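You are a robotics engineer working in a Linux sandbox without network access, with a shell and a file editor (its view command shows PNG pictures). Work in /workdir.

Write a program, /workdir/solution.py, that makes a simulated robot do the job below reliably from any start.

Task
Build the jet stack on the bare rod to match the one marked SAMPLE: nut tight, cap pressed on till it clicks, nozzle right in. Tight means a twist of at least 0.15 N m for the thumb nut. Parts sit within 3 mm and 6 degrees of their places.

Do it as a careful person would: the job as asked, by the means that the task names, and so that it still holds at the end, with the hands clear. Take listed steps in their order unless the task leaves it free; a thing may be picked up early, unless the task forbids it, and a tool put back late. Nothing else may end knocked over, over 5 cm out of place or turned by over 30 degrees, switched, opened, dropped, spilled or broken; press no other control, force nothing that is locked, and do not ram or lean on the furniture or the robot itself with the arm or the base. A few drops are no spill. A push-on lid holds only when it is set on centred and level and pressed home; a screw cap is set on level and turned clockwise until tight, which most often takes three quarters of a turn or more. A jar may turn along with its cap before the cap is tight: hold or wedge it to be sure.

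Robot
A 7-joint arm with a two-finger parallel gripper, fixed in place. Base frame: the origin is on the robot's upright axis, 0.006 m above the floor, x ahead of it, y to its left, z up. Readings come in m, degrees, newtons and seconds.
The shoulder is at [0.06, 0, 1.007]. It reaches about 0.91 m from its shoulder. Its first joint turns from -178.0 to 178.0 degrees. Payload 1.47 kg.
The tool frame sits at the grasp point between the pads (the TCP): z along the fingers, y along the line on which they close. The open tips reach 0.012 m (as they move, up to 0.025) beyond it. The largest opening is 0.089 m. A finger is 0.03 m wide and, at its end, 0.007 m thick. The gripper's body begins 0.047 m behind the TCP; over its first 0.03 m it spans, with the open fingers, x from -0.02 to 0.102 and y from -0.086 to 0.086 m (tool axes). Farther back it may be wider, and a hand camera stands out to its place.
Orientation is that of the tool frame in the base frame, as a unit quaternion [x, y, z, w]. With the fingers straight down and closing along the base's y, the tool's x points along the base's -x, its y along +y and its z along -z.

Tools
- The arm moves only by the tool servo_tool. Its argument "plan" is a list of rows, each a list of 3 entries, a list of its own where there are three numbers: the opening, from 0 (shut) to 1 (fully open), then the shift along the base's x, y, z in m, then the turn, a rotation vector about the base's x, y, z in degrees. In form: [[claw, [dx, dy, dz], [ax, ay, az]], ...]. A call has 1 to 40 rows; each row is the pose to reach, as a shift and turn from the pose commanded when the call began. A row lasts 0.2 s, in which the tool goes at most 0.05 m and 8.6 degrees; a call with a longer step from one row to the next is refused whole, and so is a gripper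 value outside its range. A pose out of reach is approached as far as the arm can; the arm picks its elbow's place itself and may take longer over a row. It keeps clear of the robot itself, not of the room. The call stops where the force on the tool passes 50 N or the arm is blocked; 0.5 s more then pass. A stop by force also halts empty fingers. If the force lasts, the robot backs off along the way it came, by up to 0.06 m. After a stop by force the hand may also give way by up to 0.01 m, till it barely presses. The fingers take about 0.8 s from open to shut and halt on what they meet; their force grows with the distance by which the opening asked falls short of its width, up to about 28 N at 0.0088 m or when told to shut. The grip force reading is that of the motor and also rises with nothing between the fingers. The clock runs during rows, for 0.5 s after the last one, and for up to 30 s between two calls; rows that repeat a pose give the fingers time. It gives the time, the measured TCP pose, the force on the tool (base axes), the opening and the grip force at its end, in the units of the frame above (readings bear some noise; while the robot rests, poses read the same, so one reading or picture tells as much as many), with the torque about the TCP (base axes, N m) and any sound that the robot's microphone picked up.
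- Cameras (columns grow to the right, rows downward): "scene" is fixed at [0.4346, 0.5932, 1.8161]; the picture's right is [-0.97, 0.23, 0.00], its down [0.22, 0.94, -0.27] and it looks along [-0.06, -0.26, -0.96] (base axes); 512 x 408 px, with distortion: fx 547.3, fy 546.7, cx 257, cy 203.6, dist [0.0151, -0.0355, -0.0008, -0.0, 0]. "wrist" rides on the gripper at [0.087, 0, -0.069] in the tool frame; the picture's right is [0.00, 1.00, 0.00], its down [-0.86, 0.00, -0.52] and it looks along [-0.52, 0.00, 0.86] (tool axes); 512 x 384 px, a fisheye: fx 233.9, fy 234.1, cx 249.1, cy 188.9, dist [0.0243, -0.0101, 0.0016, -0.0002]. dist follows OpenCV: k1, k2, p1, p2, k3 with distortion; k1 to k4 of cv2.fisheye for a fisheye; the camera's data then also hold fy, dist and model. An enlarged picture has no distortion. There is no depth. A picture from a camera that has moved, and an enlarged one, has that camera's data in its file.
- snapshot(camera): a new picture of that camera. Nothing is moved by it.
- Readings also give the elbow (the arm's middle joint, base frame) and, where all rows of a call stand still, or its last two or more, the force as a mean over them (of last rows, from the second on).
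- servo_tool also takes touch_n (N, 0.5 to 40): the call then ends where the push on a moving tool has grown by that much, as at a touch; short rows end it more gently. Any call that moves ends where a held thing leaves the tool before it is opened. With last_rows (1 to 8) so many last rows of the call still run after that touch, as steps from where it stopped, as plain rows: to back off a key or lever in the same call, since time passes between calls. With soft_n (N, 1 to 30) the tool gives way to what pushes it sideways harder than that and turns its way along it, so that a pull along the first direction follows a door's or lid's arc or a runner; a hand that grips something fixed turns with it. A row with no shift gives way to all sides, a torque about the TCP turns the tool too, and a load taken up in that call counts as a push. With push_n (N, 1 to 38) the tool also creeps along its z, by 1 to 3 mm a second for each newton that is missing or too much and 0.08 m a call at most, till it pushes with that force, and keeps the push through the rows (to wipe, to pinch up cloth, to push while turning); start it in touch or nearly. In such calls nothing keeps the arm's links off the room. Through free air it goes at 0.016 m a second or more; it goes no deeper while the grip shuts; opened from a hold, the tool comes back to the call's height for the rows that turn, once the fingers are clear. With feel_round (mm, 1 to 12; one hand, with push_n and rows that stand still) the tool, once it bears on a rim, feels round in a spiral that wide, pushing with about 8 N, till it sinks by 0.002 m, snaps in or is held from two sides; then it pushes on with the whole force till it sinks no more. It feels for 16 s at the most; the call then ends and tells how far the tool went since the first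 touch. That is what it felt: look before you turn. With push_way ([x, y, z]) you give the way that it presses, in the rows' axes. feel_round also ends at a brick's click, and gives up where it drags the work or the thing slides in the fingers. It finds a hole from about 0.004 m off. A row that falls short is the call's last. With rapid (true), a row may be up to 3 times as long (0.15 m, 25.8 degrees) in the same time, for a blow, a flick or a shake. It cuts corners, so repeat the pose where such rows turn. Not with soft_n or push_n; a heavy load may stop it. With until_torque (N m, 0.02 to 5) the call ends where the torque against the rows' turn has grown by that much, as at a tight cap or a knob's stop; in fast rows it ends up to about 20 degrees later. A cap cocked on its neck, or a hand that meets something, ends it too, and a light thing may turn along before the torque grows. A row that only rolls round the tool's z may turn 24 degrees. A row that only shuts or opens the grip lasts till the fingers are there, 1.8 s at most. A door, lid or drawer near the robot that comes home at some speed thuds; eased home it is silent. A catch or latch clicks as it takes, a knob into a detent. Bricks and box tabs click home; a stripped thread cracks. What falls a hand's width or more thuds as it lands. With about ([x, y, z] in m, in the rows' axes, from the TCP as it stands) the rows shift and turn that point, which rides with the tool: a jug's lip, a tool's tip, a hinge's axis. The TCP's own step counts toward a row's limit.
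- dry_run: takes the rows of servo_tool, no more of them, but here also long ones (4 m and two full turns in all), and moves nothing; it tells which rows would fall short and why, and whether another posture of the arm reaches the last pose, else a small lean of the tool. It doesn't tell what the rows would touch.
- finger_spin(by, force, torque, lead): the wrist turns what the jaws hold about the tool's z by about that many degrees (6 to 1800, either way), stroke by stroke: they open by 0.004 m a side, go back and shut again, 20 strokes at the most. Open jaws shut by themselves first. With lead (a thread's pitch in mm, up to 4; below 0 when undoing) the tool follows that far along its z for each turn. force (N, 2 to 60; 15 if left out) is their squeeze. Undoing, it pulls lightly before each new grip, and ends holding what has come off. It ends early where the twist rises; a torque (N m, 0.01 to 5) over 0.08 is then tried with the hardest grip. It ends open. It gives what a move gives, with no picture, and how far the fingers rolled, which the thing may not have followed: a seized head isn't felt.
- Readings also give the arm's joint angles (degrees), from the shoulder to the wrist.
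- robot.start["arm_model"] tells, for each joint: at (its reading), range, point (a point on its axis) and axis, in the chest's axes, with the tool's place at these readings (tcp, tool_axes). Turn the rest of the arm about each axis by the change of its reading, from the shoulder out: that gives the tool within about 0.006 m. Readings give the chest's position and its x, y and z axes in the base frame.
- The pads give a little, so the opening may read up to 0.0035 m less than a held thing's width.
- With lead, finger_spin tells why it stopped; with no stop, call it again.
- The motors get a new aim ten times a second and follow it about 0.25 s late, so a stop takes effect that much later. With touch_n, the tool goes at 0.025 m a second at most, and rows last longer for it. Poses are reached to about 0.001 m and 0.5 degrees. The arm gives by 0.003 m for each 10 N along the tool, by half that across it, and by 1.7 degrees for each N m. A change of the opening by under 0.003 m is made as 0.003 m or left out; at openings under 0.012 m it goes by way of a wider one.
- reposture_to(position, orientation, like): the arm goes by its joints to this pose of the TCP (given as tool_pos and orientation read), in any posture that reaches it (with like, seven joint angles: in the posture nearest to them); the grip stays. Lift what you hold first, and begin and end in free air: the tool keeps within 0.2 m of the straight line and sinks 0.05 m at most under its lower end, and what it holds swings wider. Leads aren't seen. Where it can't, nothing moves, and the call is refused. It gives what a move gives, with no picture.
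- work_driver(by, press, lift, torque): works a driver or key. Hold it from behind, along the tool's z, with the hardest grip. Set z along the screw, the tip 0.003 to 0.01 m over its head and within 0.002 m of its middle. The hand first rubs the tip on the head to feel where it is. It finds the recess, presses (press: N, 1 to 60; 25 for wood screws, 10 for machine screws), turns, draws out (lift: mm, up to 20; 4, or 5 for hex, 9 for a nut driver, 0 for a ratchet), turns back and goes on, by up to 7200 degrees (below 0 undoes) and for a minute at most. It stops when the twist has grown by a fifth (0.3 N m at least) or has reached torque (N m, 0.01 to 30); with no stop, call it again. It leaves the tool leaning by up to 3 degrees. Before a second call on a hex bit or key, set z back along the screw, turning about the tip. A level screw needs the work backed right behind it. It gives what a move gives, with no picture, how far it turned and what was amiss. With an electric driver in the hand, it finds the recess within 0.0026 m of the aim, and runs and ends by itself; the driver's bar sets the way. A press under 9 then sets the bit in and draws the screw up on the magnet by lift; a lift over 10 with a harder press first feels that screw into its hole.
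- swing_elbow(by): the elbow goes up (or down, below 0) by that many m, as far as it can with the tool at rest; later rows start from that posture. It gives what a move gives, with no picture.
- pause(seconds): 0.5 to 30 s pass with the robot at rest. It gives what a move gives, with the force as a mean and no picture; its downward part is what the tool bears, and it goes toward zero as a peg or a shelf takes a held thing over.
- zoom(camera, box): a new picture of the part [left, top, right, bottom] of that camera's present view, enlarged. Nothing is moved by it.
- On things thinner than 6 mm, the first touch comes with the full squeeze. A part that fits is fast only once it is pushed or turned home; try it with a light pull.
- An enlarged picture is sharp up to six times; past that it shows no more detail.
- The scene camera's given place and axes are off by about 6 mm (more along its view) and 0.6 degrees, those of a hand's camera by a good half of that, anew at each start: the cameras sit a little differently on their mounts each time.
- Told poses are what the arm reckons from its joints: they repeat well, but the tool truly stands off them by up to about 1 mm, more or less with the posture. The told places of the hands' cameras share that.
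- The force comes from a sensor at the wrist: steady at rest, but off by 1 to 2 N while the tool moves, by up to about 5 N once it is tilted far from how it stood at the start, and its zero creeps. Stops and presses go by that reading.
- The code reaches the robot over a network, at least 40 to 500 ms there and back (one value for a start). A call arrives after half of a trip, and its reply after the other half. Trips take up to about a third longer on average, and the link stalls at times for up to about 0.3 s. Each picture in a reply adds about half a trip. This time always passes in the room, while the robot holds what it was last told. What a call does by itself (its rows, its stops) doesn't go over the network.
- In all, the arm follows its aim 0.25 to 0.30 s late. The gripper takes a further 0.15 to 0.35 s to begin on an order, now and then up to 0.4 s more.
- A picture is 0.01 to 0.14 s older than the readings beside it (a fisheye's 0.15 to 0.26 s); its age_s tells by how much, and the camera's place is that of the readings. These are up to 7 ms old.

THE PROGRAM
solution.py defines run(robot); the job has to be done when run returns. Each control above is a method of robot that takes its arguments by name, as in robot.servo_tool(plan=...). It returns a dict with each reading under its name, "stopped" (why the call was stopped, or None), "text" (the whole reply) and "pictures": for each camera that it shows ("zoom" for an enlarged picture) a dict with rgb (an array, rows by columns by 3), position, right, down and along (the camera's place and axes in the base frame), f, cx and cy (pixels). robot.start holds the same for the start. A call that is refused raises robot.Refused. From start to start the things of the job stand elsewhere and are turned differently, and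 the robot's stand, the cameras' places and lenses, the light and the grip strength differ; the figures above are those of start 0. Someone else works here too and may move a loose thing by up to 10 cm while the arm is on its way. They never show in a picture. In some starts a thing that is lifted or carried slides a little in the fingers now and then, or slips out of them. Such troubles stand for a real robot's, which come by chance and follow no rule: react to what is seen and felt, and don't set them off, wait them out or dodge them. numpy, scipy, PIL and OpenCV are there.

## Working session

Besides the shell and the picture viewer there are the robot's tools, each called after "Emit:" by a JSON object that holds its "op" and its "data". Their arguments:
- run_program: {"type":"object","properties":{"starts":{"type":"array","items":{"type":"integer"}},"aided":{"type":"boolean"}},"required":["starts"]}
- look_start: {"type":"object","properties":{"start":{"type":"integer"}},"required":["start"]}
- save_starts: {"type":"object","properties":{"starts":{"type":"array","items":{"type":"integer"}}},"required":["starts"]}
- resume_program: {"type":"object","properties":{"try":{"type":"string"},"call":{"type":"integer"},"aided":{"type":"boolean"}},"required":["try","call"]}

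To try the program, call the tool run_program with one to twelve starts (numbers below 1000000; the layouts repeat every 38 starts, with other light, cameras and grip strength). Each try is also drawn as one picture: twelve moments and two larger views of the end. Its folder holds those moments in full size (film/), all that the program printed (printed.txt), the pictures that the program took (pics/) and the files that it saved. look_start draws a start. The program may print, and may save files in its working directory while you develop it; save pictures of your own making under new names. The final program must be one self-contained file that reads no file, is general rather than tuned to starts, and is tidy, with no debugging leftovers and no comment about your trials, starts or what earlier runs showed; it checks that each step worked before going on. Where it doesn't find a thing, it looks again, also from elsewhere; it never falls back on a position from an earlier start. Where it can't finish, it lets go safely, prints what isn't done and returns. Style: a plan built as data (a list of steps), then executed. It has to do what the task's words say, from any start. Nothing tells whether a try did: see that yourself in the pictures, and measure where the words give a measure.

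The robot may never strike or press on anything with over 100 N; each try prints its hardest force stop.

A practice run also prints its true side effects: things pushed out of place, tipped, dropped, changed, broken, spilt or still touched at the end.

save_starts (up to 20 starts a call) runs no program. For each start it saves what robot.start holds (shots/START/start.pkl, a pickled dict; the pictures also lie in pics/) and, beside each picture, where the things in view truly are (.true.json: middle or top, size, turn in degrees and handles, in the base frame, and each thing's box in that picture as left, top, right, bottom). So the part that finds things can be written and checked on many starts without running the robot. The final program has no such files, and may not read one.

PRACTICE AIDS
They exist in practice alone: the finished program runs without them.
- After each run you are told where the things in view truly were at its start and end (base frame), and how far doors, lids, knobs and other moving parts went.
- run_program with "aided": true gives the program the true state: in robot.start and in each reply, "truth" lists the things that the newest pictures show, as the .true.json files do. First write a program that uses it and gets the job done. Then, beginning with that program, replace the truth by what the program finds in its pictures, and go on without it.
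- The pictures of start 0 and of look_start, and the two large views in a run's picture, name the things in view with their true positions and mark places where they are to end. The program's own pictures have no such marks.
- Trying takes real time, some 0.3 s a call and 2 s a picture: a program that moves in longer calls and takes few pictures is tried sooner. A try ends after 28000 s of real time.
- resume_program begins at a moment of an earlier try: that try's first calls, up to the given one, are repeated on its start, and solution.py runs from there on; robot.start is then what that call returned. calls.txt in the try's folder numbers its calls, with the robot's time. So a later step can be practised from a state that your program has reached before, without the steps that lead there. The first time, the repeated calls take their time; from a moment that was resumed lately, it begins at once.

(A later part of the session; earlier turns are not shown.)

```bash
cd /workdir && cat src/00_head.py src/10_shape.py src/20_parts.py
```

```text
"""Builds the jet stack on the bare rod so that it matches the sample.

Lengths are in metres and angles in degrees, except for the drawings of the
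parts and of the hand, which are in millimetres.
"""
import re
from contextlib import contextmanager, suppress
from dataclasses import dataclass
from functools import lru_cache
from itertools import groupby, product

import cv2
import numpy as np
from scipy.optimize import least_squares
from scipy.sparse.csgraph import dijkstra
from scipy.spatial.transform import Rotation

MM = 1e-3
X, Y, Z = np.eye(3)


class Trouble(Exception):
    """A step did not work, and may be tried again."""


class Slipped(Trouble):
    """The held part has left the fingers."""


class Lost(Trouble):
    """A part is nowhere to be seen, so there is no use in trying again."""


# ---------------------------------------------------------------- geometry

def unit(v):
    v = np.asarray(v, float)
    return v / (np.linalg.norm(v, axis=-1, keepdims=True) + 1e-15)


def turn(axis, degrees):
    return Rotation.from_rotvec(unit(axis) * np.radians(degrees)).as_matrix()


def rotvec(matrix):
    return Rotation.from_matrix(matrix).as_rotvec(degrees=True)


def angle(a, b):
    return np.degrees(np.arccos(np.clip(unit(a) @ unit(b), -1, 1)))


def swing(a, b):
    """The least turn that takes direction a to direction b."""
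    return turn(np.cross(a, b), angle(a, b))


def heading(v):
    return np.degrees(np.arctan2(v[1], v[0]))


def flat(v):
    return np.asarray(v, float) * (1, 1, 0)


def apart(a, b):
    """Distance as seen from above."""
    return np.linalg.norm(flat(a - b), axis=-1)


class Pose:
    """A place p and axes R. pose @ other chains poses, pose(points) maps points."""

    def __init__(self, p=(0, 0, 0), R=np.eye(3)):
        self.p, self.R = np.array(p, float), np.array(R, float)

    def __call__(self, points):
        return np.asarray(points) @ self.R.T + self.p

    def __matmul__(self, other):
        return Pose(self(other.p), self.R @ other.R)

    def __add__(self, shift):
        return Pose(self.p + shift, self.R)

    @property
    def inv(self):
        return Pose(-self.p @ self.R, self.R.T)

    @property
    def axis(self):
        return self.R[:, 2]

    def nudged(self, twist):
        """Shifted by twist[:3] and turned in place by twist[3:] (radians)."""
        return Pose(self.p + twist[:3], Rotation.from_rotvec(twist[3:]).as_matrix() @ self.R)

    def twist_to(self, other):
        return np.r_[other.p - self.p, np.radians(rotvec(other.R @ self.R.T))]


def upright(pose):
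    return Pose(pose.p, swing(pose.axis, Z) @ pose.R)

# ---------------------------------------------------------------- shapes

class Body:
    """A section (radius, height) swept round an axis: round, or with flat sides."""
    CELL = 0.1 * MM

    def __init__(self, section, sides=0, pose=Pose()):
        self.section, self.sides, self.pose = np.array(section, float) * MM, sides, pose
        cells = np.round(self.section / self.CELL).astype(np.int32) + (0, 4)
        solid = np.zeros(cells.max(0)[::-1] + 4, np.uint8)
        cv2.fillPoly(solid, [cells], 1)
        self.solid = cv2.erode(solid, np.ones((5, 5), np.uint8)) > 0

    def outline(self, a):
        """Points of the cross-section of radius 1 at the angles a, and its direction there."""
        face, scale = a, np.ones_like(a)
        if self.sides:
            step = 2 * np.pi / self.sides
            face = np.round(a / step) * step
            scale = 1 / np.cos(a - face)
        return (np.c_[scale * np.cos(a), scale * np.sin(a), 0 * a],
                np.c_[-np.sin(face), np.cos(face), 0 * a])

    def contains(self, points):
        x, y, z = np.moveaxis(self.pose.inv(points), -1, 0)
        r = np.hypot(x, y)
        if self.sides:
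            step = 2 * np.pi / self.sides
            r = r * np.cos((np.arctan2(y, x) + step / 2) % step - step / 2)
        rows, cols = self.solid.shape
        return self.solid[np.clip(z / self.CELL + 4.5, 0, rows - 1).astype(int),
                          np.minimum(r / self.CELL + 0.5, cols - 1).astype(int)]

    def edges(self, eye, gap):
        """Points, about gap apart, on rims, ridges and outlines as seen from eye."""
        eye = self.pose.inv(eye)
        points, ways = [], []
        for (r, z), (r2, z2) in zip(self.section, np.roll(self.section, -1, 0)):
            if r == 0:
                continue
            count = 12 * int(np.ceil(2 * np.pi * r / gap / 12))
            rim, way = self.outline((np.arange(count) + 0.5) * 2 * np.pi / count)
            points.append(rim * r + Z * z)
            ways.append(way)
            if z == z2 or r2 == 0:
                continue
            if self.sides:
                angles = (np.arange(self.sides) + 0.5) * 2 * np.pi / self.sides
            else:
                cosine = (r + (r2 - r) * (eye[2] - z) / (z2 - z)) / (np.hypot(*eye[:2]) + 1e-9)
                if abs(cosine) > 0.98:
                    continue
                angles = np.arctan2(eye[1], eye[0]) + np.arccos(cosine) * np.array([-1, 1])
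            count = int(np.hypot(r2 - r, z2 - z) / gap)
            for out in self.outline(angles)[0]:
                line = out * (r2 - r) + Z * (z2 - z)
                points.append(out * r + Z * z + np.outer((np.arange(count) + 0.5) / max(count, 1), line))
                ways.append(np.tile(unit(line), (count, 1)))
        return self.pose(np.vstack(points)), np.vstack(ways) @ self.pose.R.T


class Shape:
    """A rigid thing made of bodies."""
    SIGHT = np.r_[0.4:4:0.4, 4:20:1, 20:70:2, 70:250:5] * MM

    def __init__(self, *bodies):
        self.bodies = bodies

    def contains(self, points):
        return np.any([body.contains(points) for body in self.bodies], axis=0)

    def hides(self, eye, points, within=np.inf):
        steps = self.SIGHT[self.SIGHT < within, None]
        return self.contains(points[:, None] + unit(eye - points)[:, None] * steps).any(1)

    def edges(self, eye, gap):
        """The edge points that the thing itself leaves in sight, and their directions."""
        points, ways = map(np.vstack, zip(*(body.edges(eye, gap) for body in self.bodies)))
        seen = ~self.hides(eye, points, within=0.069)
        return points[seen], ways[seen]



# ---------------------------------------------------------------- the parts

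def tube(outer, inner, height, bevel):
    return Shape(Body([(inner + bevel, 0), (outer, 0), (outer, height - 0.15),
                       (inner + bevel, height), (inner, height - bevel), (inner, bevel)]))


@dataclass(eq=False)
class Part:
    """A loose part. Its own frame has z along its axis, from the end that goes on first."""
    name: str
    kind: str
    metal: str
    shape: Shape
    bands: list         # where the fingers can hold it: (from, to, radius) along its axis
    leans: tuple        # the angles between its axis and the upright at which it can rest
    seat: float         # how high above the bench it sits in the sample
    proud: float = 0    # how far short of its seat it stays until it is turned or pressed home

    def __post_init__(self):
        self.bands, self.seat, self.proud = np.array(self.bands) * MM, self.seat * MM, self.proud * MM
        self.section = np.vstack([body.section for body in self.shape.bodies])
        self.radius, self.height = self.bands[0, 2], self.section[:, 1].max()
        self.size = np.hypot(self.radius, self.height / 2)


def chimney(size, radius, height, seat):
    return Part(f"{size} chimney", "tube", "steel", tube(radius, radius - 2.6, height, 0.6),
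                [(0, height, radius)], (0, 90), seat)


def skirt(size, radius, shoulder, spigot, seat):
    top = [(spigot, 14), (spigot, 18.6), (spigot - 1.35, 20), (3.3, 20)] if spigot else [(3.3, 14)]
    hollow = [(3.3, 10.1), (4.4, 9), (radius - 5.1, 9), (radius - 2.3, 0)]
    section = hollow + [(radius, 0), (radius, 9), (shoulder, 14)] + top
    return Part(f"{size} skirt", "skirt", "steel", Shape(Body(section)),
                [(0, 9, radius)] + [(14, 18.6, spigot)] * bool(spigot), (0, 180), seat)


RING = Part("splash ring", "tube", "copper", tube(29.4, 24.4, 10, 1.25), [(0, 10, 29.4)], (0, 90), 30)
NUT = Part("thumb nut", "nut", "brass",
           Shape(Body([(3.3, 1), (4.3, 0), (6.8, 0), (6.8, 3), (10.8, 3), (10.8, 13), (3.3, 13)])),
           [(3, 13, 11)], (0, 180, 90), 160, proud=6)
CAP = Part("cold cap", "cap", "copper",
           Shape(Body([(0, 9), (3.3, 9), (3.3, 1), (4.3, 0), (14, 0), (14, 13), (13, 14), (0, 14)])),
           [(0, 13, 14)], (0, 180, 90), 176, proud=1)
NOZZLE = Part("ejector nozzle", "nozzle", "brass",
              Shape(Body([(0, 0), (4.2, 0), (5.5, 1.3), (5.5, 15), (0, 15)]),
                    Body([(0, 15), (8, 15), (8, 37), (0, 37)], sides=6),
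                    Body([(0, 37), (5, 37), (5, 41.3), (4.3, 42), (0, 42)])),
              [(15, 37, 9.2)], (90,), 18, proud=4)
STACK = [chimney("widest", 24, 32, 30), RING, skirt("widest", 29.5, 19.5, 16.1, 53),
         chimney("wide", 19, 28, 67), skirt("wide", 24.5, 14.5, 11.1, 86),
         chimney("narrow", 14, 26, 100), skirt("narrow", 19.5, 10, 6.6, 117),
         chimney("narrowest", 9.5, 24, 131), skirt("narrowest", 15, 8, 0, 146)]
PARTS = [*STACK, NUT, CAP, NOZZLE]
TALLEST = STACK[0].height

# A stand's frame: on the bench under its rod, x out of its port, y toward the wall.
ROD_TOP = 183.4 * MM
PORT_MOUTH = 50 * MM
WORKPLACE = 0.58        # how far to each side of the stand the bench is kept clear for this job
PLATE_CORNER = np.array([54, 50, 6]) * MM
STAND = Shape(
    Body([(0, 6), (32.9, 6), (32.9, 29), (31.9, 30), (21.1, 30), (21.1, 34.5), (19.6, 36), (2.95, 36),
          (2.95, 181.4), (1.95, 183.4), (0, 183.4)]),
    Body([(0, 30), (11, 30), (11, 49.9), (7, 50), (5.8, 48.8), (5.8, 31), (0, 31)],
         pose=Pose(Z * NOZZLE.seat, turn(Y, 90))),
    *(Body([(0, 6), (4, 6), (4, 9), (0, 9)], 6, Pose((x * MM, y * MM, 0))) for x in (-44, 44) for y in (-40, 40)))


def seat_of(part):
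    """A part's pose in its stand's frame once it is home."""
    if part is NOZZLE:
        return Pose((PORT_MOUTH - part.bands[0, 0], 0, part.seat), turn(Y, 90))
    return Pose(Z * part.seat)


def assembly(parts):
    return Shape(*STAND.bodies, *(Body(body.section / MM, body.sides, seat_of(part) @ body.pose)
                                  for part in parts for body in part.shape.bodies))


def middle(part, pose):
    return pose(Z * part.height / 2)


def lowest(part, pose):
    """The height of a part's lowest point."""
    return pose.p[2] + (part.section @ (-np.hypot(*pose.axis[:2]), pose.axis[2])).min()


def resting(part, spot, axes):
    """A part's pose with those axes and its middle over spot, which is on the bench."""
    pose = Pose(spot - axes[:, 2] * part.height / 2, axes)
    return pose + Z * (spot[2] - lowest(part, pose))


def hull(part):
    """Points on a part's outer rims."""
    a, section = np.radians(range(0, 360, 20)), part.section
    rims = [(section[section[:, 1] == z, 0].max(), z) for z in np.unique(section[:, 1])]
    return np.vstack([np.c_[np.cos(a) * r, np.sin(a) * r, 0 * a + z] for r, z in rims])
```

```bash
cd /workdir && cat src/30_view.py src/35_find.py
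```

```text
# ---------------------------------------------------------------- pictures

class View:
    """A picture with the pose (right, down, along) and the lens of its camera."""

    def __init__(self, picture, correction=Pose()):
        self.rgb = np.asarray(picture["rgb"], np.float32)
        axes = np.c_[picture["right"], picture["down"], picture["along"]]
        self.told = Pose(picture["position"], Rotation.from_matrix(axes).as_matrix())
        self.pose = self.told @ correction
        self.focal = np.array([picture["f"], picture.get("fy", picture["f"])])
        self.centre = np.array([picture["cx"], picture["cy"]])
        self.fisheye = picture.get("model") == "fisheye"
        self.dist = np.asarray(picture.get("dist", np.zeros(5)), float)
        self.size = np.array(self.rgb.shape[1::-1])
        self.tool = None
        self.screens = []
        self.ridge_maps = {}

    def project(self, points, pose=None):
        x, y, z = np.moveaxis((pose or self.pose).inv(points), -1, 0)
        k = self.dist
        if self.fisheye:
            r = np.hypot(x, y) + 1e-12
            a = np.minimum(np.arctan2(r, z), 1.7)
            scale = a * np.polyval([k[3], k[2], k[1], k[0], 1], a * a) / r
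            x, y = x * scale, y * scale
        else:
            x, y = x / np.maximum(z, 1e-3), y / np.maximum(z, 1e-3)
            r2 = np.minimum(x * x + y * y, 1)
            scale = np.polyval([k[4], k[1], k[0], 1], r2)
            x, y = (x * scale + 2 * k[2] * x * y + k[3] * (r2 + 2 * x * x),
                    y * scale + 2 * k[3] * x * y + k[2] * (r2 + 2 * y * y))
        return np.stack([x, y], -1) * self.focal + self.centre

    def shows(self, points, border=3):
        """Which points lie in the picture and not behind one of its screens."""
        pixels = self.project(points)
        inside = ((pixels >= border) & (pixels < self.size - border)).all(-1)
        inside &= unit(points - self.pose.p) @ self.pose.axis > 0.5
        for hides in self.screens:
            inside &= ~hides(points)
        return inside

    def screen(self, shape, pose):
        """Leaves out what a shape at pose hides."""
        self.screens.append(lambda points: shape.hides(pose.inv(self.pose.p), pose.inv(points)))

    def pixel_size(self, point):
        return max(self.pose.inv(point)[2], 0.03) / self.focal[0]

    def colours(self, points):
        return sample(self.rgb, self.project(points))

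    def lift(self, pixel, near, normal=Z):
        """The point seen at pixel, in the plane through near."""
        plane = swing(Z, normal + 1e-9 * X)[:, :2].T
        for _ in range(6):
            here = self.project(near)
            slope = (self.project(near + plane * 1e-4) - here) / 1e-4
            step = np.linalg.lstsq(slope.T, pixel - here, rcond=None)[0] @ plane
            near = near + step / max(1, np.linalg.norm(step) / 0.1)
        return near

    def ridges(self, shrink):
        """Edge strength in the shrunk picture, for each of eight directions across the edge."""
        if shrink not in self.ridge_maps:
            image = cv2.resize(self.rgb, None, fx=1 / shrink, fy=1 / shrink, interpolation=cv2.INTER_AREA)
            image = cv2.GaussianBlur(image, (0, 0), 0.7)
            grid = np.dstack(np.meshgrid(*map(np.arange, image.shape[1::-1])))
            dx, dy = (cv2.Scharr(image, -1, *order) / 32 for order in ((1, 0), (0, 1)))
            whole = (dx * dx + dy * dy).sum(2) + 1e-6
            maps = []
            for a in np.arange(8) * np.pi / 8:
                way = np.float32([np.cos(a), np.sin(a)])
                slope = np.linalg.norm(dx * way[0] + dy * way[1], axis=2)
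                crest = slope >= np.maximum(sample(slope, grid + way), sample(slope, grid - way))
                ridge = crest * clearness(slope, image) * (slope * slope / whole) ** 2
                maps.append(np.maximum(ridge, 0.7 * cv2.dilate(ridge, np.ones((3, 3)))))
            self.ridge_maps[shrink] = np.array(maps)
        return self.ridge_maps[shrink]


def clearness(slope, colour):
    """From 0 for grain to 1 for a plain edge."""
    contrast = slope / (colour.mean(-1) + 40)
    return contrast ** 2 / (contrast ** 2 + 0.05 ** 2)


def sample(image, pixels):
    grid = np.clip(pixels, -9, 9999).reshape(len(pixels), -1, 2).astype(np.float32)
    values = cv2.remap(image, grid, None, cv2.INTER_LINEAR, borderMode=cv2.BORDER_REPLICATE)
    return values.reshape(pixels.shape[:-1] + image.shape[2:])


class Outline:
    """The visible edges of a shape, laid over a picture."""

    def __init__(self, view, shape, pose, spacing=5):
        size = view.pixel_size(pose.p)
        points, ways = shape.edges(pose.inv(view.pose.p), max(spacing * size, 0.6 * MM))
        seen = view.shows(pose(points))
        self.view, self.points, self.share = view, points[seen], seen.mean()
        self.pixels = view.project(pose(self.points))
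        along = view.project(pose(self.points + ways[seen] * 1e-4)) - self.pixels
        self.length = np.minimum(np.linalg.norm(along, axis=1) * size / 1e-4, 1)
        self.along = unit(along)
        self.normals = self.along[:, ::-1] * (1, -1)

    def across(self, pose, camera=None):
        """How far each edge point moves across its edge, in pixels, with the shape at pose."""
        return ((self.view.project(pose(self.points), camera) - self.pixels) * self.normals).sum(1)


class Trace(Outline):
    """An outline with the edges that the picture has within reach (pixels) of each of its points."""
    STEP = 0.5

    def __init__(self, view, shape, pose, reach):
        super().__init__(view, shape, pose)
        if len(self.points) < 12:
            raise Trouble("the camera does not see enough")
        self.offsets = np.arange(-reach - 4, reach + 4.1, self.STEP)
        line = self.pixels[:, None] + self.normals[:, None] * self.offsets[:, None]
        image = cv2.GaussianBlur(view.rgb, (0, 0), 0.8)
        colour = np.mean([sample(image, line + self.along[:, None] * s) for s in (-2, -1, 0, 1, 2)], 0)
        slope = np.linalg.norm(np.gradient(colour, self.STEP, axis=1), axis=2)
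        left, right = np.roll(slope, 1, 1), np.roll(slope, -1, 1)
        self.strength = ((slope > left) & (slope >= right)) * clearness(slope, colour)
        self.strength[:, [0, -1]] = 0
        bend = np.minimum(left - 2 * slope + right, -1e-6)
        self.peaks = self.offsets + self.STEP * np.clip(0.5 * (left - right) / bend, -1, 1)

    def nearest(self, across, blur):
        """The picture's best edge near each point, and how well it supports that point."""
        support = self.strength * np.exp(-0.5 * ((self.peaks - across[:, None]) / blur) ** 2)
        best = np.arange(len(across)), support.argmax(1)
        return self.peaks[best], support[best] * self.length


def search(view, shape, poses, reach, detail, normal=Z):
    """Slides each pose by up to reach in its plane to where its edges match best, down to
    the size detail. Gives (match, pose) pairs, the best first."""
    size = view.pixel_size(poses[0].p)
    shrink = max(1, round(detail / size))
    span = int(reach / size / shrink) + 1
    ridges = np.pad(view.ridges(shrink), ((0, 0), (span, span + 1), (span, span + 1)))
    found = []
    for pose in poses:
        line = Outline(view, shape, pose, 3 * shrink)
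        if line.share < 0.3:
            continue
        cells = ((line.pixels + 0.5) / shrink).astype(int)
        ways = np.round(np.arctan2(line.normals[:, 1], line.normals[:, 0]) * 8 / np.pi).astype(int) % 8
        match = sum(float(length) * ridges[way, v:v + 2 * span + 1, u:u + 2 * span + 1]
                    for (u, v), way, length in zip(cells, ways, line.length)) / line.length.sum()
        slide = (np.array(np.unravel_index(match.argmax(), match.shape)[::-1]) - span) * shrink
        middle = pose(line.points.mean(0))
        found.append((match.max(), pose + (view.lift(view.project(middle) + slide, middle, normal) - middle)))
    return sorted(found, key=lambda pair: -pair[0])


def refine(view, shape, pose, freedom, blurs=(5, 3, 2, 1.2, 0.8)):
    """Fits a pose to a fraction of a pixel. Each row of freedom is a likely nudge of it.
    Gives the share of the edges that match, and the pose."""
    start, amount = pose, np.zeros(len(freedom))
    for blur in blurs:
        trace = Trace(view, shape, pose, 4 * blur)
        for _ in range(3):
            across = trace.across(pose)
            slopes = np.array([trace.across(pose.nudged(row * 0.01)) - across for row in freedom]) * 100
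            target, support = trace.nearest(across, blur)
            weighted = slopes * support / (3 * blur) ** 2
            amount += np.linalg.solve(weighted @ slopes.T + np.eye(len(amount)),
                                      weighted @ (target - across) - amount)
            pose = start.nudged(amount @ freedom)
    return trace.nearest(trace.across(pose), 1)[1].sum() / trace.length.sum(), pose


def calibrate(sightings, shape):
    """From (view, pose found in it) pairs of one upright shape: its true pose, the error
    of the hand camera's mount, and how many pixels the two leave unexplained."""
    lines = [Outline(view, shape, pose, 15) for view, pose in sightings]
    guess = upright(sightings[0][1])

    def unpack(x):
        return guess.nudged(np.r_[x[:3], 0, 0, x[3]]), Pose().nudged(x[4:])

    def misses(x):
        pose, correction = unpack(x)
        return np.concatenate([line.across(pose, line.view.told @ correction) for line in lines])

    x = least_squares(lambda x: np.r_[misses(x) / 5, x[4:7] / (4 * MM), x[7:] / 0.006],
                      np.zeros(10), x_scale=1e-3).x
    return *unpack(x), misses(x).std()


# ---------------------------------------------------------------- finding things in a picture

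def ground(frame, xs, ys, cell, height=0.0):
    """A level grid of points in frame, rows along its y."""
    x, y = np.meshgrid(np.arange(*xs, cell), np.arange(*ys, cell))
    return frame(np.dstack([x, y, np.full_like(x, height)]))


def tints(colours):
    """Warmth (red over blue), redness (red over green) and brightness, all as logarithms."""
    red, green, blue = np.moveaxis(np.log(colours + 6), -1, 0)
    return red - blue, red - green, np.log(colours.mean(-1) + 6)


def mat_tints(colours):
    """The usual tints of the blue mat among colours."""
    warmth, redness, light = tints(colours)
    blue = (warmth < -0.35) & (light > 3.2)
    if blue.sum() < 50:
        raise Trouble("the bench is not in view")
    return [np.median(tint[blue]) for tint in (warmth, redness, light)]


def ring_mean(image, inner, outer):
    r = np.hypot(*np.mgrid[-outer:outer + 1, -outer:outer + 1])
    ring = (r >= inner) & (r <= outer)
    return cv2.filter2D(image.astype(np.float32), -1, ring / ring.sum())


def spot_stands(view, level):
    """Rough places of the bare stand (steel on a deep blue plate) and of the sample (on a red plate)."""
    points = ground(Pose(Z * level), (-0.4, 1.0), (-1.0, 1.0), 4 * MM)
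    colours, seen = view.colours(points), view.shows(points)
    warmth, redness, _ = tints(colours)
    mat_warmth, mat_redness, _ = mat_tints(colours[seen])
    blue = seen & (warmth < mat_warmth / 2)
    deep = blue & (redness - warmth > mat_redness - mat_warmth + 0.12)
    red = ring_mean(seen & (redness > 0.9), 8, 13) * np.minimum(ring_mean(blue, 20, 30), 0.3) / 0.3
    bare = ring_mean(deep, 9, 12) * ring_mean(seen & ~blue, 0, 6) * ring_mean(blue, 18, 24)
    bare *= cv2.dilate(red, np.ones((151, 151))) > 0.2
    if bare.max() < 0.2:
        raise Trouble("the stands are not in view")
    stand = points[np.unravel_index(bare.argmax(), bare.shape)]
    red *= apart(points, stand) < 0.42
    return stand, points[np.unravel_index(red.argmax(), red.shape)]


def loosely(shift, spin=0.0, lean=0.0, rise=None):
    """Likely nudges of a pose: sideways, up, leaning and about the upright."""
    sizes = np.r_[shift, shift, shift if rise is None else rise, np.radians([lean, lean, spin])]
    return np.diag(sizes)[sizes > 0]


def fit_stand(view, shape, guess, reach, yaws, rises):
    """Finds a stand within reach of guess, turned by one of yaws and higher by one of rises."""
    sight = (guess.p - view.pose.p) / (guess.p - view.pose.p)[2]
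    turned = [Pose(guess.p, turn(Z, yaw) @ guess.R) for yaw in yaws]
    pose = first(search(view, shape, turned, reach, 2 * MM))[1]
    pose = first(search(view, shape, [pose + sight * rise for rise in rises], 5 * MM, 0.8 * MM))[1]
    match, pose = refine(view, shape, pose, loosely(5 * MM, 3, 0.4), (5, 3, 2, 1.2, 0.8))
    note("fit_stand", match, pose.p * 1e3, rotvec(pose.R))
    if match < 0.4:
        raise Trouble("the stand does not look as it should")
    return pose


def first(found):
    if not found:
        raise Trouble("the camera does not see enough")
    return found[0]


def bench_edges(views, stand):
    """Where the mat ends in front of the stand and behind it, at the wall (along the stand's y)."""
    cell, half = 2 * MM, 0.34
    points = ground(stand, (-0.3, 0.3), (-half, half), cell)
    blue = seen = 0
    for view in views:
        colours, shown = view.colours(points), view.shows(points)
        blue = blue + (shown & (tints(colours)[0] < mat_tints(colours[shown])[0] / 2)).sum(1)
        seen = seen + shown.sum(1)
    ys = np.arange(-half, half, cell)[(blue < 0.25 * seen) & (seen > 60)]
    if not (ys < -0.08).any() or not (ys > 0.08).any():
        raise Trouble("the bench's edges are not in view")
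    return ys[ys < -0.08].max(), ys[ys > 0.08].min() - cell


def blobs(view, room, spot, reach):
    """Rough places of what stands out from the mat within reach of spot, the nearest first."""
    cell, x = 2 * MM, room.stand.inv(spot)[0]
    points = ground(room.stand, np.clip((x - reach - 0.05, x + reach + 0.05), -WORKPLACE, WORKPLACE),
                    (room.front + 9 * MM, room.mat_end - 5 * MM), cell)
    colours, posts = view.colours(points), room.posts()
    warmth, redness, _ = tints(colours)
    over_plates = posts[posts[:, 2] > room.level + PLATE_CORNER[2] + MM]
    red_plate = (ring_mean(redness > 1, 0, 3) > 0.01) & (apart(points, room.sample.p) < 0.09)
    seen = view.shows(points) & ~behind_posts(over_plates, view.pose.p, points, 5 * MM) & ~red_plate
    odd = seen & (warmth > 0.55 * mat_tints(colours[seen])[0])
    on_mat = ring_mean(seen & ~odd, 19, 23) >= 0.6 * ring_mean(seen, 19, 23)
    _, _, boxes, centres = cv2.connectedComponentsWithStats(cv2.dilate(odd.astype(np.uint8), np.ones((3, 3))))
    places = [view.lift(view.project(points[row, column]), points[row, column] + Z * 0.015) - Z * 0.015
              for box, (column, row) in zip(boxes[1:], centres[1:].astype(int)) if box[4] > 24 and on_mat[row, column]]
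    return sorted((place for place in places if apart(place, spot) < reach), key=lambda place: apart(place, spot))


def fit_part(view, part, poses, reach, freedom, normal=Z):
    """The best fit of a part near any of poses: how well its edges and its metal match, and its pose."""
    fits = [(0.0, poses[0])]
    for _, pose in search(view, part.shape, poses, reach, 1.2 * MM, normal)[:4]:
        try:
            pose = first(search(view, part.shape, [pose], min(reach, 12 * MM), 0.5 * MM, normal))[1]
            fits.append(refine(view, part.shape, pose, freedom))
        except Trouble:
            continue
    match, pose = max(fits, key=lambda fit: fit[0])
    return match * (match > 0 and has_colour(view, part, pose)), pose


def has_colour(view, part, pose):
    """Whether a part at pose is of the right metal: steel is grey, copper and brass are warm."""
    line = Outline(view, part.shape, pose)
    step = line.normals * 0.8 * MM / view.pixel_size(pose.p)
    warmth = np.maximum(*(tints(sample(view.rgb, line.pixels + side))[0] for side in (step, -step)))
    return (np.median(warmth) > 0.35) == (part.metal != "steel")


def fit_resting(view, part, poses, reach):
    """Fits a part that stands, lies, or is propped up by something."""
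    lean = angle(poses[0].axis, Z)
    propped = not np.isclose(lean, part.leans, atol=0.01).any()
    return fit_part(view, part, poses, reach, loosely(2 * MM, 6 * (1 < lean < 179), 4 * propped, 0.5 * MM))


def rolled(part, poses):
    """Adds the ways in which the nozzle's flats can be turned."""
    return [pose @ Pose(R=turn(Z, roll)) for pose in poses for roll in range(0, 60 if part is NOZZLE else 1, 10)]


def fit_held(view, part, pose):
    """Fits a part that may have slid or swung between the pads."""
    x, y, z = view.tool.R.T
    freedom = np.array([[*x * 2 * MM, 0, 0, 0], [*y * 0.5 * MM, 0, 0, 0], [*z * 2 * MM, 0, 0, 0],
                        [0, 0, 0, *x * 0.01], [0, 0, 0, *y * 0.06], [0, 0, 0, *z * 0.01], [0, 0, 0, *pose.axis * 0.06]])
    fit = fit_part(view, part, rolled(part, [pose]), 0.01, freedom, view.pose.axis)
    if fit[0] > 0.6:
        return fit
    centre = Pose(middle(part, pose))
    poses = [Pose(centre.p + view.pose.axis * farther * MM, turn(y, swung)) @ centre.inv @ pose
             for farther in range(-12, 13, 4) for swung in range(-40, 41, 8)]
    return max(fit, fit_part(view, part, poses, 0.015, freedom, view.pose.axis), key=lambda fit: fit[0])


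def fit_seated(view, part, seat, outs):
    """Fits a part that stands out of its seat by about one of outs."""
    freedom = loosely(1.5 * MM, 2 * (part is NOZZLE), 2)
    return fit_part(view, part, rolled(part, [seat + seat.axis * out for out in outs]), 6 * MM, freedom,
                    np.cross(seat.axis, np.cross(seat.axis, view.pose.axis)))


def is_seated(pose, seat, within):
    off = seat.inv(pose.p)
    return np.hypot(*off[:2]) < 2.2 * MM and -2.5 * MM < off[2] < within and angle(pose.axis, seat.axis) < 5.5


def identify(view, spot, choices):
    """Which of choices (part, lean) is on the bench near spot, as (match, pose, part)."""
    fits = [(0.0, None, None)]
    for part, lean in choices:
        poses = [resting(part, spot, turn(Z, yaw) @ turn(Y, lean)) for yaw in range(0, 360 if lean % 180 else 1, 8)]
        match, pose = fit_resting(view, part, poses, part.radius + 0.012)
        fits.append((match * min(Outline(view, part.shape, pose).share / 0.7, 1), pose, part))
        note(*(("      ?", part.name, lean, fits[-1][0]) if fits[-1][0] > 0.35 else ()))
    return max(fits, key=lambda fit: fit[0])
```

```bash
cd /workdir && cat src/40_model.py src/50_arm.py
```

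```text
# ---------------------------------------------------------------- the robot and the room

FULL_OPENING = 0.0888


def hand_axes(yaw, tilt):
    """Fingers down and the camera looking toward yaw; tilt leans the hand over to its camera."""
    return turn(Z, yaw) @ turn(Y, 180 - tilt)


def finger_reach(width):
    """How far the tips stand beyond the TCP; they draw back as the jaws open."""
    return np.interp(width / MM, (0, 15, 23, 36, 49, 63, 76, 89), (24.5, 25.2, 25.1, 24.3, 22.9, 20.3, 16.8, 12)) * MM


def loft(sections, gap):
    """Points on the skin round rectangles (z, x from, x to, y from, y to)."""
    points = []
    for a, b in zip(np.array(sections, float), np.array(sections[1:], float)):
        for level, (z, x0, x1, y0, y1) in enumerate(np.linspace(a, b, int(np.abs(b - a).max() / gap) + 2)):
            x, y = np.meshgrid(np.linspace(x0, x1, int((x1 - x0) / gap) + 2),
                               np.linspace(y0, y1, int((y1 - y0) / gap) + 2))
            skin = np.ones(x.shape, bool)
            skin[1:-1, 1:-1] = not points
            if level or not points:
                points.append(np.c_[x[skin], y[skin], np.full(skin.sum(), z)])
    return np.vstack(points) * MM


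HAND_BODY = np.vstack([
    loft([(-47, -20, 20, -50, 50), (-60, -22, 22, -56, 56), (-150, -37, 37, -54, 54), (-180, -37, 37, -52, 52)], 12),
    loft([(-83, -55, -30, -16, 16), (-120, -55, -30, -16, 16)], 9),
    loft([(-62, 96, 100, -13, 13), (-75, 75, 107, -13, 13), (-85, 68, 112, -13, 13),
          (-98, 52, 91, -13, 13), (-128, 30, 45, -7, 7)], 8)])


@lru_cache(64)
def hand_points(width):
    """The hand's skin in the tool frame."""
    tip, pad = finger_reach(width) / MM, width / 2 / MM
    knuckle = 57 + 0.7 * pad
    finger = loft([(tip, -13, 13, pad, pad + 7), (tip - 2, -15, 15, pad, pad + 7), (tip - 36, -15, 15, pad, pad + 11),
                   (tip - 43, -13, 13, pad, pad + 18), (tip - 70, -8, 8, pad + 10, knuckle),
                   (tip - 85, -8, 8, pad + 10, knuckle)], 8)
    return np.vstack([finger, finger * (1, -1, 1), HAND_BODY])


def behind_hand(tool, width, eye, points, margin):
    """Which points the fingers or the palm hide from the hand camera."""
    tip, pad = finger_reach(width) / MM, width / 2 / MM
    finger = [((-16, pad + 1, -50), (16, pad + 12, tip + 1)), ((-14, pad + 1, -70), (14, 90, tip - 40))]
    other_finger = [((a[0], -b[1], a[2]), (b[0], -a[1], b[2])) for a, b in finger]
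    palm = [((-22, -58, -150), (22, 58, -45))]
    eye = tool.inv(eye)
    rays = tool.inv(points) - eye + 1e-12
    hidden = np.zeros(rays.shape[:-1], bool)
    for low, high in np.array(finger + other_finger + palm) * MM:
        a, b = (low - margin - eye) / rays, (high + margin - eye) / rays
        hidden |= np.maximum(np.minimum(a, b).max(-1), 0) < np.minimum(np.maximum(a, b).min(-1), 1)
    return hidden


def behind_posts(posts, eye, points, margin):
    """Which points upright posts (x, y, top, radius) hide from eye."""
    rays, hidden = eye - points, np.zeros(points.shape[:-1], bool)
    run, rise = flat(rays), np.maximum(rays[..., 2], 1e-6)
    for post in posts:
        under = np.minimum((post[2] + margin - points[..., 2]) / rise, 1)
        nearest = np.clip(((post[:3] - points) * run).sum(-1) / ((run * run).sum(-1) + 1e-12), 0, np.maximum(under, 0))
        hidden |= (under > 0) & (apart(points + rays * nearest[..., None], post[:3]) < post[3] + margin)
    return hidden


class Chain:
    """The arm's kinematics, for many postures at once."""

    def __init__(self, start):
        model, chest = start["arm_model"], Pose(start["chest position"], np.transpose(start["chest axes"]))
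        self.at, self.range = np.array(model["at"]), np.array(model["range"])
        self.points, self.axes = chest(model["point"]), unit(model["axis"]) @ chest.R.T
        self.tool = chest @ Pose(model["tcp"], np.transpose(model["tool_axes"]))
        self.shoulder = self.points[0]

    def forward(self, joints):
        """The tool's places and axes, and the places and axes of the joints."""
        joints = np.atleast_2d(joints)
        R, p = np.tile(np.eye(3), (len(joints), 1, 1)), np.zeros((len(joints), 3))
        places, axes = [], []
        for point, axis, by in zip(self.points, self.axes, np.radians(joints - self.at).T):
            places.append(R @ point + p)
            axes.append(R @ axis)
            R = R @ Rotation.from_rotvec(np.outer(by, axis)).as_matrix()
            p = places[-1] - R @ point
        return R @ self.tool.p + p, R @ self.tool.R, np.stack(places, 1), np.stack(axes, 1)

    def poses(self, joints):
        return [Pose(p, R) for p, R in zip(*self.forward(joints)[:2])]

    def solve(self, poses, like=None):
        """Elbow-up joints for each pose (from like on, if given), and how awkward they are:
        about 0 for an easy posture, infinite where there is none."""
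        goal_p, goal_R = np.array([pose.p for pose in poses]), np.array([pose.R for pose in poses])
        joints = self.first_guess(goal_p, goal_R) if like is None else np.zeros((len(poses), 7)) + like
        joints[:, 0] += joints[:, 2] * np.cos(np.radians(joints[:, 1]))
        joints[:, 2] = 0
        free = [0, 1, 3, 4, 5, 6]
        for _ in range(30):
            p, R, places, axes = self.forward(joints)
            miss = np.c_[goal_p - p, 0.3 * Rotation.from_matrix(goal_R @ R.transpose(0, 2, 1)).as_rotvec()]
            slopes = np.dstack([np.cross(axes, p[:, None] - places), 0.3 * axes])[:, free]
            if np.abs(miss).max() < 1e-4:
                break
            step = np.degrees(np.linalg.solve(slopes @ slopes.transpose(0, 2, 1) + 1e-4 * np.eye(6),
                                              slopes @ miss[..., None]))[..., 0]
            joints[:, free] += step / np.maximum(np.abs(step).max(1, keepdims=True) / 25, 1)
        if like is None:
            joints = (joints + 180) % 360 - 180
        spare = np.minimum(joints - self.range[:, 0], self.range[:, 1] - joints).min(1)
        agility = np.linalg.svd(slopes, compute_uv=False)[:, -1]
        folded = joints[:, 3] - 140
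        strain = np.clip(1 - spare / 25, 0, 1) + np.clip(1 - agility / 0.09, 0, 1) * 2 + np.clip(folded / 15, 0, 2)
        possible = (np.abs(miss).max(1) < 3e-4) & (spare > 5) & (agility > 0.015) & (folded < 25)
        return joints, np.where(possible & (joints[:, 3] > 28), strain, np.inf)

    def first_guess(self, places, axes):
        wrist = places - 0.25 * axes[:, :, 2] - self.shoulder
        out = np.hypot(wrist[:, 0], wrist[:, 1]) - 0.06
        bend = np.degrees(np.arccos(np.minimum(np.hypot(out, wrist[:, 2]) / 0.65, 0.97)))
        joints = np.zeros((len(places), 7))
        joints[:, 0] = heading(wrist.T)
        joints[:, 1] = 80 - heading((out, wrist[:, 2])) - 1.1 * bend
        joints[:, 3] = 23 + 2 * bend
        joint_axes = self.forward(joints)[3]
        forearm, hinge = joint_axes[:, 4], joint_axes[:, 5]
        along, aside, under = ((axes[:, :, 2] * v).sum(1) for v in (forearm, hinge, np.cross(hinge, forearm)))
        side = np.where(under < -np.abs(aside), -1, 1)
        joints[:, 4] = heading((under * side, aside * side))
        joints[:, 5] = heading((along, np.hypot(under, aside) * side))
        roll = self.forward(joints)[1].transpose(0, 2, 1) @ axes
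        joints[:, 6] = heading((roll[:, 0, 0], roll[:, 1, 0]))
        return joints


class Room:
    """What stands on the bench, as upright posts (x, y, top, radius), with the wall behind."""

    def __init__(self, chain, stand, sample, front, wall):
        self.chain, self.stand, self.sample = chain, stand, sample
        self.front, self.mat_end, self.wall = front, wall, wall
        self.loose, self.built = {}, []

    @property
    def level(self):
        return self.stand.p[2]

    @property
    def back(self):
        return self.stand.R[:, 1]

    def settle(self, part, pose, eye):
        """Slides a pose along the line of sight till the part rests on the bench or on a stand's plate."""
        sight = (pose.p - eye) / (pose.p - eye)[2]
        pose = pose + sight * (self.level - lowest(part, pose))
        points = np.vstack([stand.inv(pose(hull(part))) for stand in (self.stand, self.sample)])
        over_plate = (np.abs(points[:, :2]) < PLATE_CORNER[:2] - 3 * MM).all(1)
        return pose + sight * (PLATE_CORNER[2] - points[over_plate, 2]).max(initial=0)

    def add(self, part, pose):
        """Puts a loose part on the map. The wall, which is reckoned on the near side, must lie behind it."""
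        self.loose[part] = pose
        self.wall = min(self.wall + max(0.5 * MM - self.gap_to_wall(pose(hull(part))), 0), self.mat_end + 6 * MM)

    def posts(self, without=()):
        posts = [self.stand_posts(self.sample, PARTS, sign=True)]
        if STAND not in without:
            posts.append(self.stand_posts(self.stand, self.built))
        for part, pose in self.loose.items():
            if part not in without:
                rise = np.sqrt(1.0001 - pose.axis[2] ** 2) * part.radius
                spots = pose(np.outer((0.15, 0.5, 0.85) if part is NOZZLE else (0, 1), Z * part.height))
                posts.append([(*(spot + Z * rise), part.radius) for spot in spots])
        return np.vstack(posts)

    @staticmethod
    def stand_posts(stand, parts, sign=False):
        posts = [(0, 0, ROD_TOP / MM, 3), (0, 0, 36, 22), (0, 0, 30, 33), (41, 0, 29, 13), (0, 0, 6, 54)]
        for x, y in product((-1, 1), repeat=2):
            posts += [(34 * x, 30 * y, 6, 22), (44 * x, 40 * y, 6, 14), (44 * x, 40 * y, 9, 5)]
        posts += [(0, 0, (p.seat + p.height) / MM, p.radius / MM) for p in parts if p is not NOZZLE]
        posts += [(x, 0, 26, 10) for x in (56, 68) if NOZZLE in parts]
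        posts += [(x, -25, 41, 6) for x in range(-152, -54, 6) if sign]
        posts = np.array(posts) * MM
        return np.c_[stand(posts[:, :3]), posts[:, 3]]

    @staticmethod
    def gap_to_posts(points, posts, within=0.04):
        """The least distance between points and posts, up to within."""
        points = points[points[:, 2] < posts[:, 2].max() + within]
        if len(points):
            outside = np.maximum(points.min(0) - posts[:, :3], (posts[:, :3] - points.max(0)) * (1, 1, 0))
            posts = posts[(outside - np.outer(posts[:, 3], (1, 1, 0))).max(1) < within]
        for x, y, top, radius in posts:
            low = points[points[:, 2] < top + within]
            if len(low):
                aside, above = np.hypot(low[:, 0] - x, low[:, 1] - y) - radius, low[:, 2] - top
                within = min(within, np.hypot(np.maximum(aside, 0), np.maximum(above, 0)).min())
        return within

    def gap_to_wall(self, points):
        return self.wall - ((points - self.stand.p) @ self.back).max()

    def hand_gap(self, points, posts):
        return min(self.gap_to_wall(points), self.gap_to_posts(points, posts))

    def travel_gap(self, points, posts):
        """Also counts the layer over the bench where a part may stand that is not on the map."""
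        return min(self.hand_gap(points, posts), points[:, 2].min() - self.level - TALLEST)

    def arm_gaps(self, joints, posts):
        """For each posture, the room round the wrist and the forearm."""
        p, R, places, axes = self.chain.forward(joints)
        spine = [p - R[:, :, 2] * back for back in (0.2, 0.25)]
        hinge = [places[:, 5] + axes[:, 5] * aside for aside in (-0.06, 0, 0.06)]
        spine += hinge + [(point + spine[0]) / 2 for point in hinge]
        spine += [places[:, 5] - axes[:, 4] * back for back in (0.08, 0.16, 0.24)]
        return np.array([min(self.gap_to_wall(s), self.gap_to_posts(s, posts, 0.1), s[:, 2].min() - self.level) - 0.05
                         for s in np.stack(spine, 1)])


# ---------------------------------------------------------------- moving

@dataclass
class Way:
    """Tool poses to be passed in straight lines, one choice among many."""
    cost: float
    poses: list
    hold: object = None
    gap: float = np.inf
    postures: np.ndarray = None

    def is_like(self, other):
        twist = self.poses[0].twist_to(other.poses[0])
        return np.linalg.norm(twist[:3]) < 0.03 and np.linalg.norm(twist[3:]) < 0.5


def cheapest(choices):
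    return sorted((choice for choice in choices if np.isfinite(choice.cost)), key=lambda choice: choice.cost)


class Arm:
    """Moves the tool and keeps track of its pose, which the readings give only roughly."""

    def __init__(self, robot):
        self.robot, self.reading = robot, robot.start
        self.chain = Chain(robot.start)
        self.pose = self.read_pose()
        self.opening = robot.start["width"]
        self.rested, self.heard = True, []
        self.way, self.blocked_ways = None, []

    @property
    def joints(self):
        return np.array(self.reading["joint angles"])

    @property
    def width(self):
        return self.reading["width"]

    @property
    def is_gripping(self):
        return self.reading["finger_force"] > 5

    def read_pose(self):
        return Pose(self.reading["tool_pos"], Rotation.from_quat(self.reading["orientation"]).as_matrix())

    def call(self, control, **arguments):
        self.rested = control == "pause"
        try:
            self.reading = getattr(self.robot, control)(**arguments)
        except self.robot.Refused as refusal:
            raise Trouble(f"{control} was refused: {refusal}") from None
        self.heard += [sound for sound in ("snap", "click") if sound in str(self.reading.get("heard"))]
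        return self.reading["stopped"]

    def rest(self):
        if not self.rested:
            self.call("pause", seconds=0.5)

    def fail(self, reason):
        """Gives a move up, once the arm has come to rest."""
        self.rest()
        self.pose = self.read_pose()
        if "left the tool" in reason:
            raise Slipped("it slipped out of the fingers")
        if self.way:
            self.blocked_ways.append(self.way)
        raise Trouble(reason.split(";")[0])

    def rows(self, poses):
        claw = float(np.clip(self.opening / FULL_OPENING, 0, 1))
        return [[claw, (pose.p - self.pose.p).tolist(), rotvec(pose.R @ self.pose.R.T).tolist()] for pose in poses]

    def line(self, target, speed, start=None):
        """Poses, one a row, on the straight way to target."""
        start = start or self.pose
        twist = start.twist_to(target)
        count = int(max(np.linalg.norm(twist[:3]) / (0.2 * speed), np.linalg.norm(twist[3:]) / 0.14)) + 1
        return [start.nudged(twist * (row + 1) / count) for row in range(count)]

    def follow(self, poses, **options):
        """Runs through poses. Tells whether a touch ended the move early."""
        while poses:
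            turned = [np.linalg.norm(rotvec(pose.R @ self.pose.R.T)) > 160 for pose in poses[:40]]
            count = turned.index(True) if any(turned) else len(turned)
            start, goal = self.pose, poses[count - 1]
            stopped = self.call("servo_tool", plan=self.rows(poses[:count]), **options)
            poses, self.pose = poses[count:], self.read_pose()
            if stopped and "as much as was asked" in stopped:
                way = unit(goal.p - start.p)
                self.pose = Pose(start.p + way * (way @ (self.pose.p - start.p)), goal.R)
                return True
            if stopped or "leant on" in self.reading["text"]:
                self.fail(stopped or "the arm met something")
            if np.linalg.norm(self.pose.p - goal.p) > 6 * MM or np.linalg.norm(rotvec(self.pose.R @ goal.R.T)) > 3:
                self.fail("the arm fell short")
            self.pose = goal
        return False

    def glide(self, target, speed=0.1, **options):
        return self.follow(self.line(target, speed), **options)

    def feed(self, target, out, slow, touch=3.0):
        """Lines up with target and goes to it against the direction out, the last stretch slowly.
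        Tells whether a touch ended that early."""
        distance = (self.pose.p - target.p) @ out
        self.glide(target + out * distance, 0.05)
        near = target + out * min(slow, distance)
        return self.follow(self.line(near, 0.025) + self.line(target, 0.006, near), touch_n=touch)

    def lower(self, target, slow):
        """Brings the open fingers down round a part. If they touch just short of target, they stay a little higher."""
        if self.feed(target, Z, slow):
            if self.pose.p[2] - target.p[2] > 1.5 * MM:
                self.fail("the hand met something")
            self.glide(self.pose + Z * 0.7 * MM)

    def ease_off(self, out):
        """Stops pressing on what the tool bears on."""
        self.glide(Pose(self.read_pose().p + out * 0.3 * MM, self.pose.R), 0.02)

    def work(self, control, **arguments):
        """Runs a control that leaves the tool at a pose of its own finding. Tells why it stopped, if it did."""
        stopped = self.call(control, **arguments)
        self.pose = self.read_pose()
        return stopped

    def set_opening(self, opening):
        self.opening = min(opening, FULL_OPENING)
        self.call("servo_tool", plan=self.rows([self.pose]))

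    def reposture(self, joints):
        """Goes by the joints, which brings back an elbow that has wandered off. Tells whether it could."""
        pose = self.chain.poses(joints)[0]
        try:
            stopped = self.call("reposture_to", position=pose.p.tolist(), like=joints.tolist(),
                                orientation=Rotation.from_matrix(pose.R).as_quat().tolist())
        except Trouble:
            return False
        self.pose = self.read_pose()
        if stopped:
            self.fail(stopped)
        return True

    def ranked(self, ways):
        """The ways that the arm can follow, with its postures filled in, the best first."""
        joints, postures, strains = None, [], []
        for poses in zip(*(way.poses for way in ways)):
            joints, strain = self.chain.solve(poses, joints)
            postures.append(joints)
            strains.append(strain)
        for way, joints, strain in zip(ways, zip(*postures), zip(*strains)):
            way.postures = np.array(joints)
            way.cost += max(strain) + np.linalg.norm(joints[0] - self.joints) / 1000
            way.cost += 5 * sum(map(way.is_like, self.blocked_ways))
        return cheapest(ways)

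    def sweep(self, a, b, step=0.04):
        """Postures on the way from joints a to joints b, the hand moving by step at most."""
        p, R = self.chain.forward(np.linspace(a, b, 13))[:2]
        turns = Rotation.from_matrix(R[1:] @ R[:-1].transpose(0, 2, 1)).magnitude()
        count = 12 * max(np.linalg.norm(np.diff(p, axis=0), axis=1).max() / step, turns.max() / 0.13)
        return np.linspace(a, b, int(max(count, np.abs(b - a).max() / 10)) + 2)[1:]

    def route(self, room, goal, skin):
        """The postures through which the arm gets to the joints goal without touching anything."""
        posts = room.posts()
        nodes = [self.joints, goal]
        ends = self.chain.poses(nodes)
        for joints, end in zip(nodes[:2], ends):
            inward = unit(flat(self.chain.shoulder - end.p))
            detours = [end + (Z * max(room.level + height - end.p[2], 0.02) + shift) for height in (0.14, 0.29)
                       for shift in (0 * X, -0.06 * room.back, -0.14 * room.back, 0.1 * inward, 0.2 * inward)]
            found, strain = self.chain.solve(detours, joints)
            nodes += list(found[np.isfinite(strain)])
            hubs = [Pose(room.stand((x, -0.06, 0.29)), hand_axes(heading(room.back) + 180, 0)) for x in (-0.2, 0, 0.2)]
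            found, strain = self.chain.solve(hubs)
            nodes += [np.r_[hub[:6], joints[6]] for hub in found[np.isfinite(strain)]]
        end_gaps = [room.travel_gap(end(skin), posts) for end in ends]

        def is_clear(a, b):
            postures = self.sweep(a, b, 0.015)
            for pose in self.chain.poses(postures):
                need = min(0.02, *(gap - 0.4 * abs(gap) + 0.15 * np.linalg.norm(pose.p - end.p)
                                   for gap, end in zip(end_gaps, ends)))
                if room.travel_gap(pose(skin), posts) < need:
                    return False
            return room.arm_gaps(postures, posts).min() > 0.01

        nodes = np.array(nodes)
        places = self.chain.forward(nodes)[0]
        costs = (0.1 + np.linalg.norm(places[:, None] - places, axis=2)
                 + np.linalg.norm(nodes[:, None] - nodes, axis=2) / 400)
        cleared = set()
        while True:
            previous = dijkstra(costs, indices=1, return_predecessors=True)[1]
            if previous[0] < 0:
                return None
            path = [0]
            while path[-1] != 1:
                path.append(previous[path[-1]])
            for a, b in zip(path, path[1:]):
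                if (a, b) not in cleared and not is_clear(nodes[a], nodes[b]):
                    costs[a, b] = costs[b, a] = 0
                    break
                cleared.add((a, b))
            else:
                return nodes[path]

    def travel(self, room, way, load=np.empty((0, 3))):
        """Goes round everything to where way begins, feeling its way where it is tight. Tells whether it could."""
        target, skin = way.poses[0], np.vstack([hand_points(max(self.width, self.opening)), load])
        path = self.route(room, way.postures[0], skin)
        if path is None:
            return False
        self.way = way
        if abs(self.joints[2]) > 30 and self.reposture(path[1]):
            path[0] = path[1]
        poses = [self.pose]
        for pose in self.chain.poses(np.vstack([self.sweep(a, b) for a, b in zip(path, path[1:])]))[:-1] + [target]:
            poses += self.line(pose, 0.24, poses[-1])
        posts = room.posts()
        tight = [room.hand_gap(pose(skin), posts) < 0.01 for pose in poses + [target]]
        for careful, rows in groupby(enumerate(poses[1:] + [target]), lambda row: any(tight[row[0]:row[0] + 2])):
            if self.follow([pose for _, pose in rows], **({"touch_n": 8} if careful else {})):
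                self.fail("the hand met something on its way")
        return True
```

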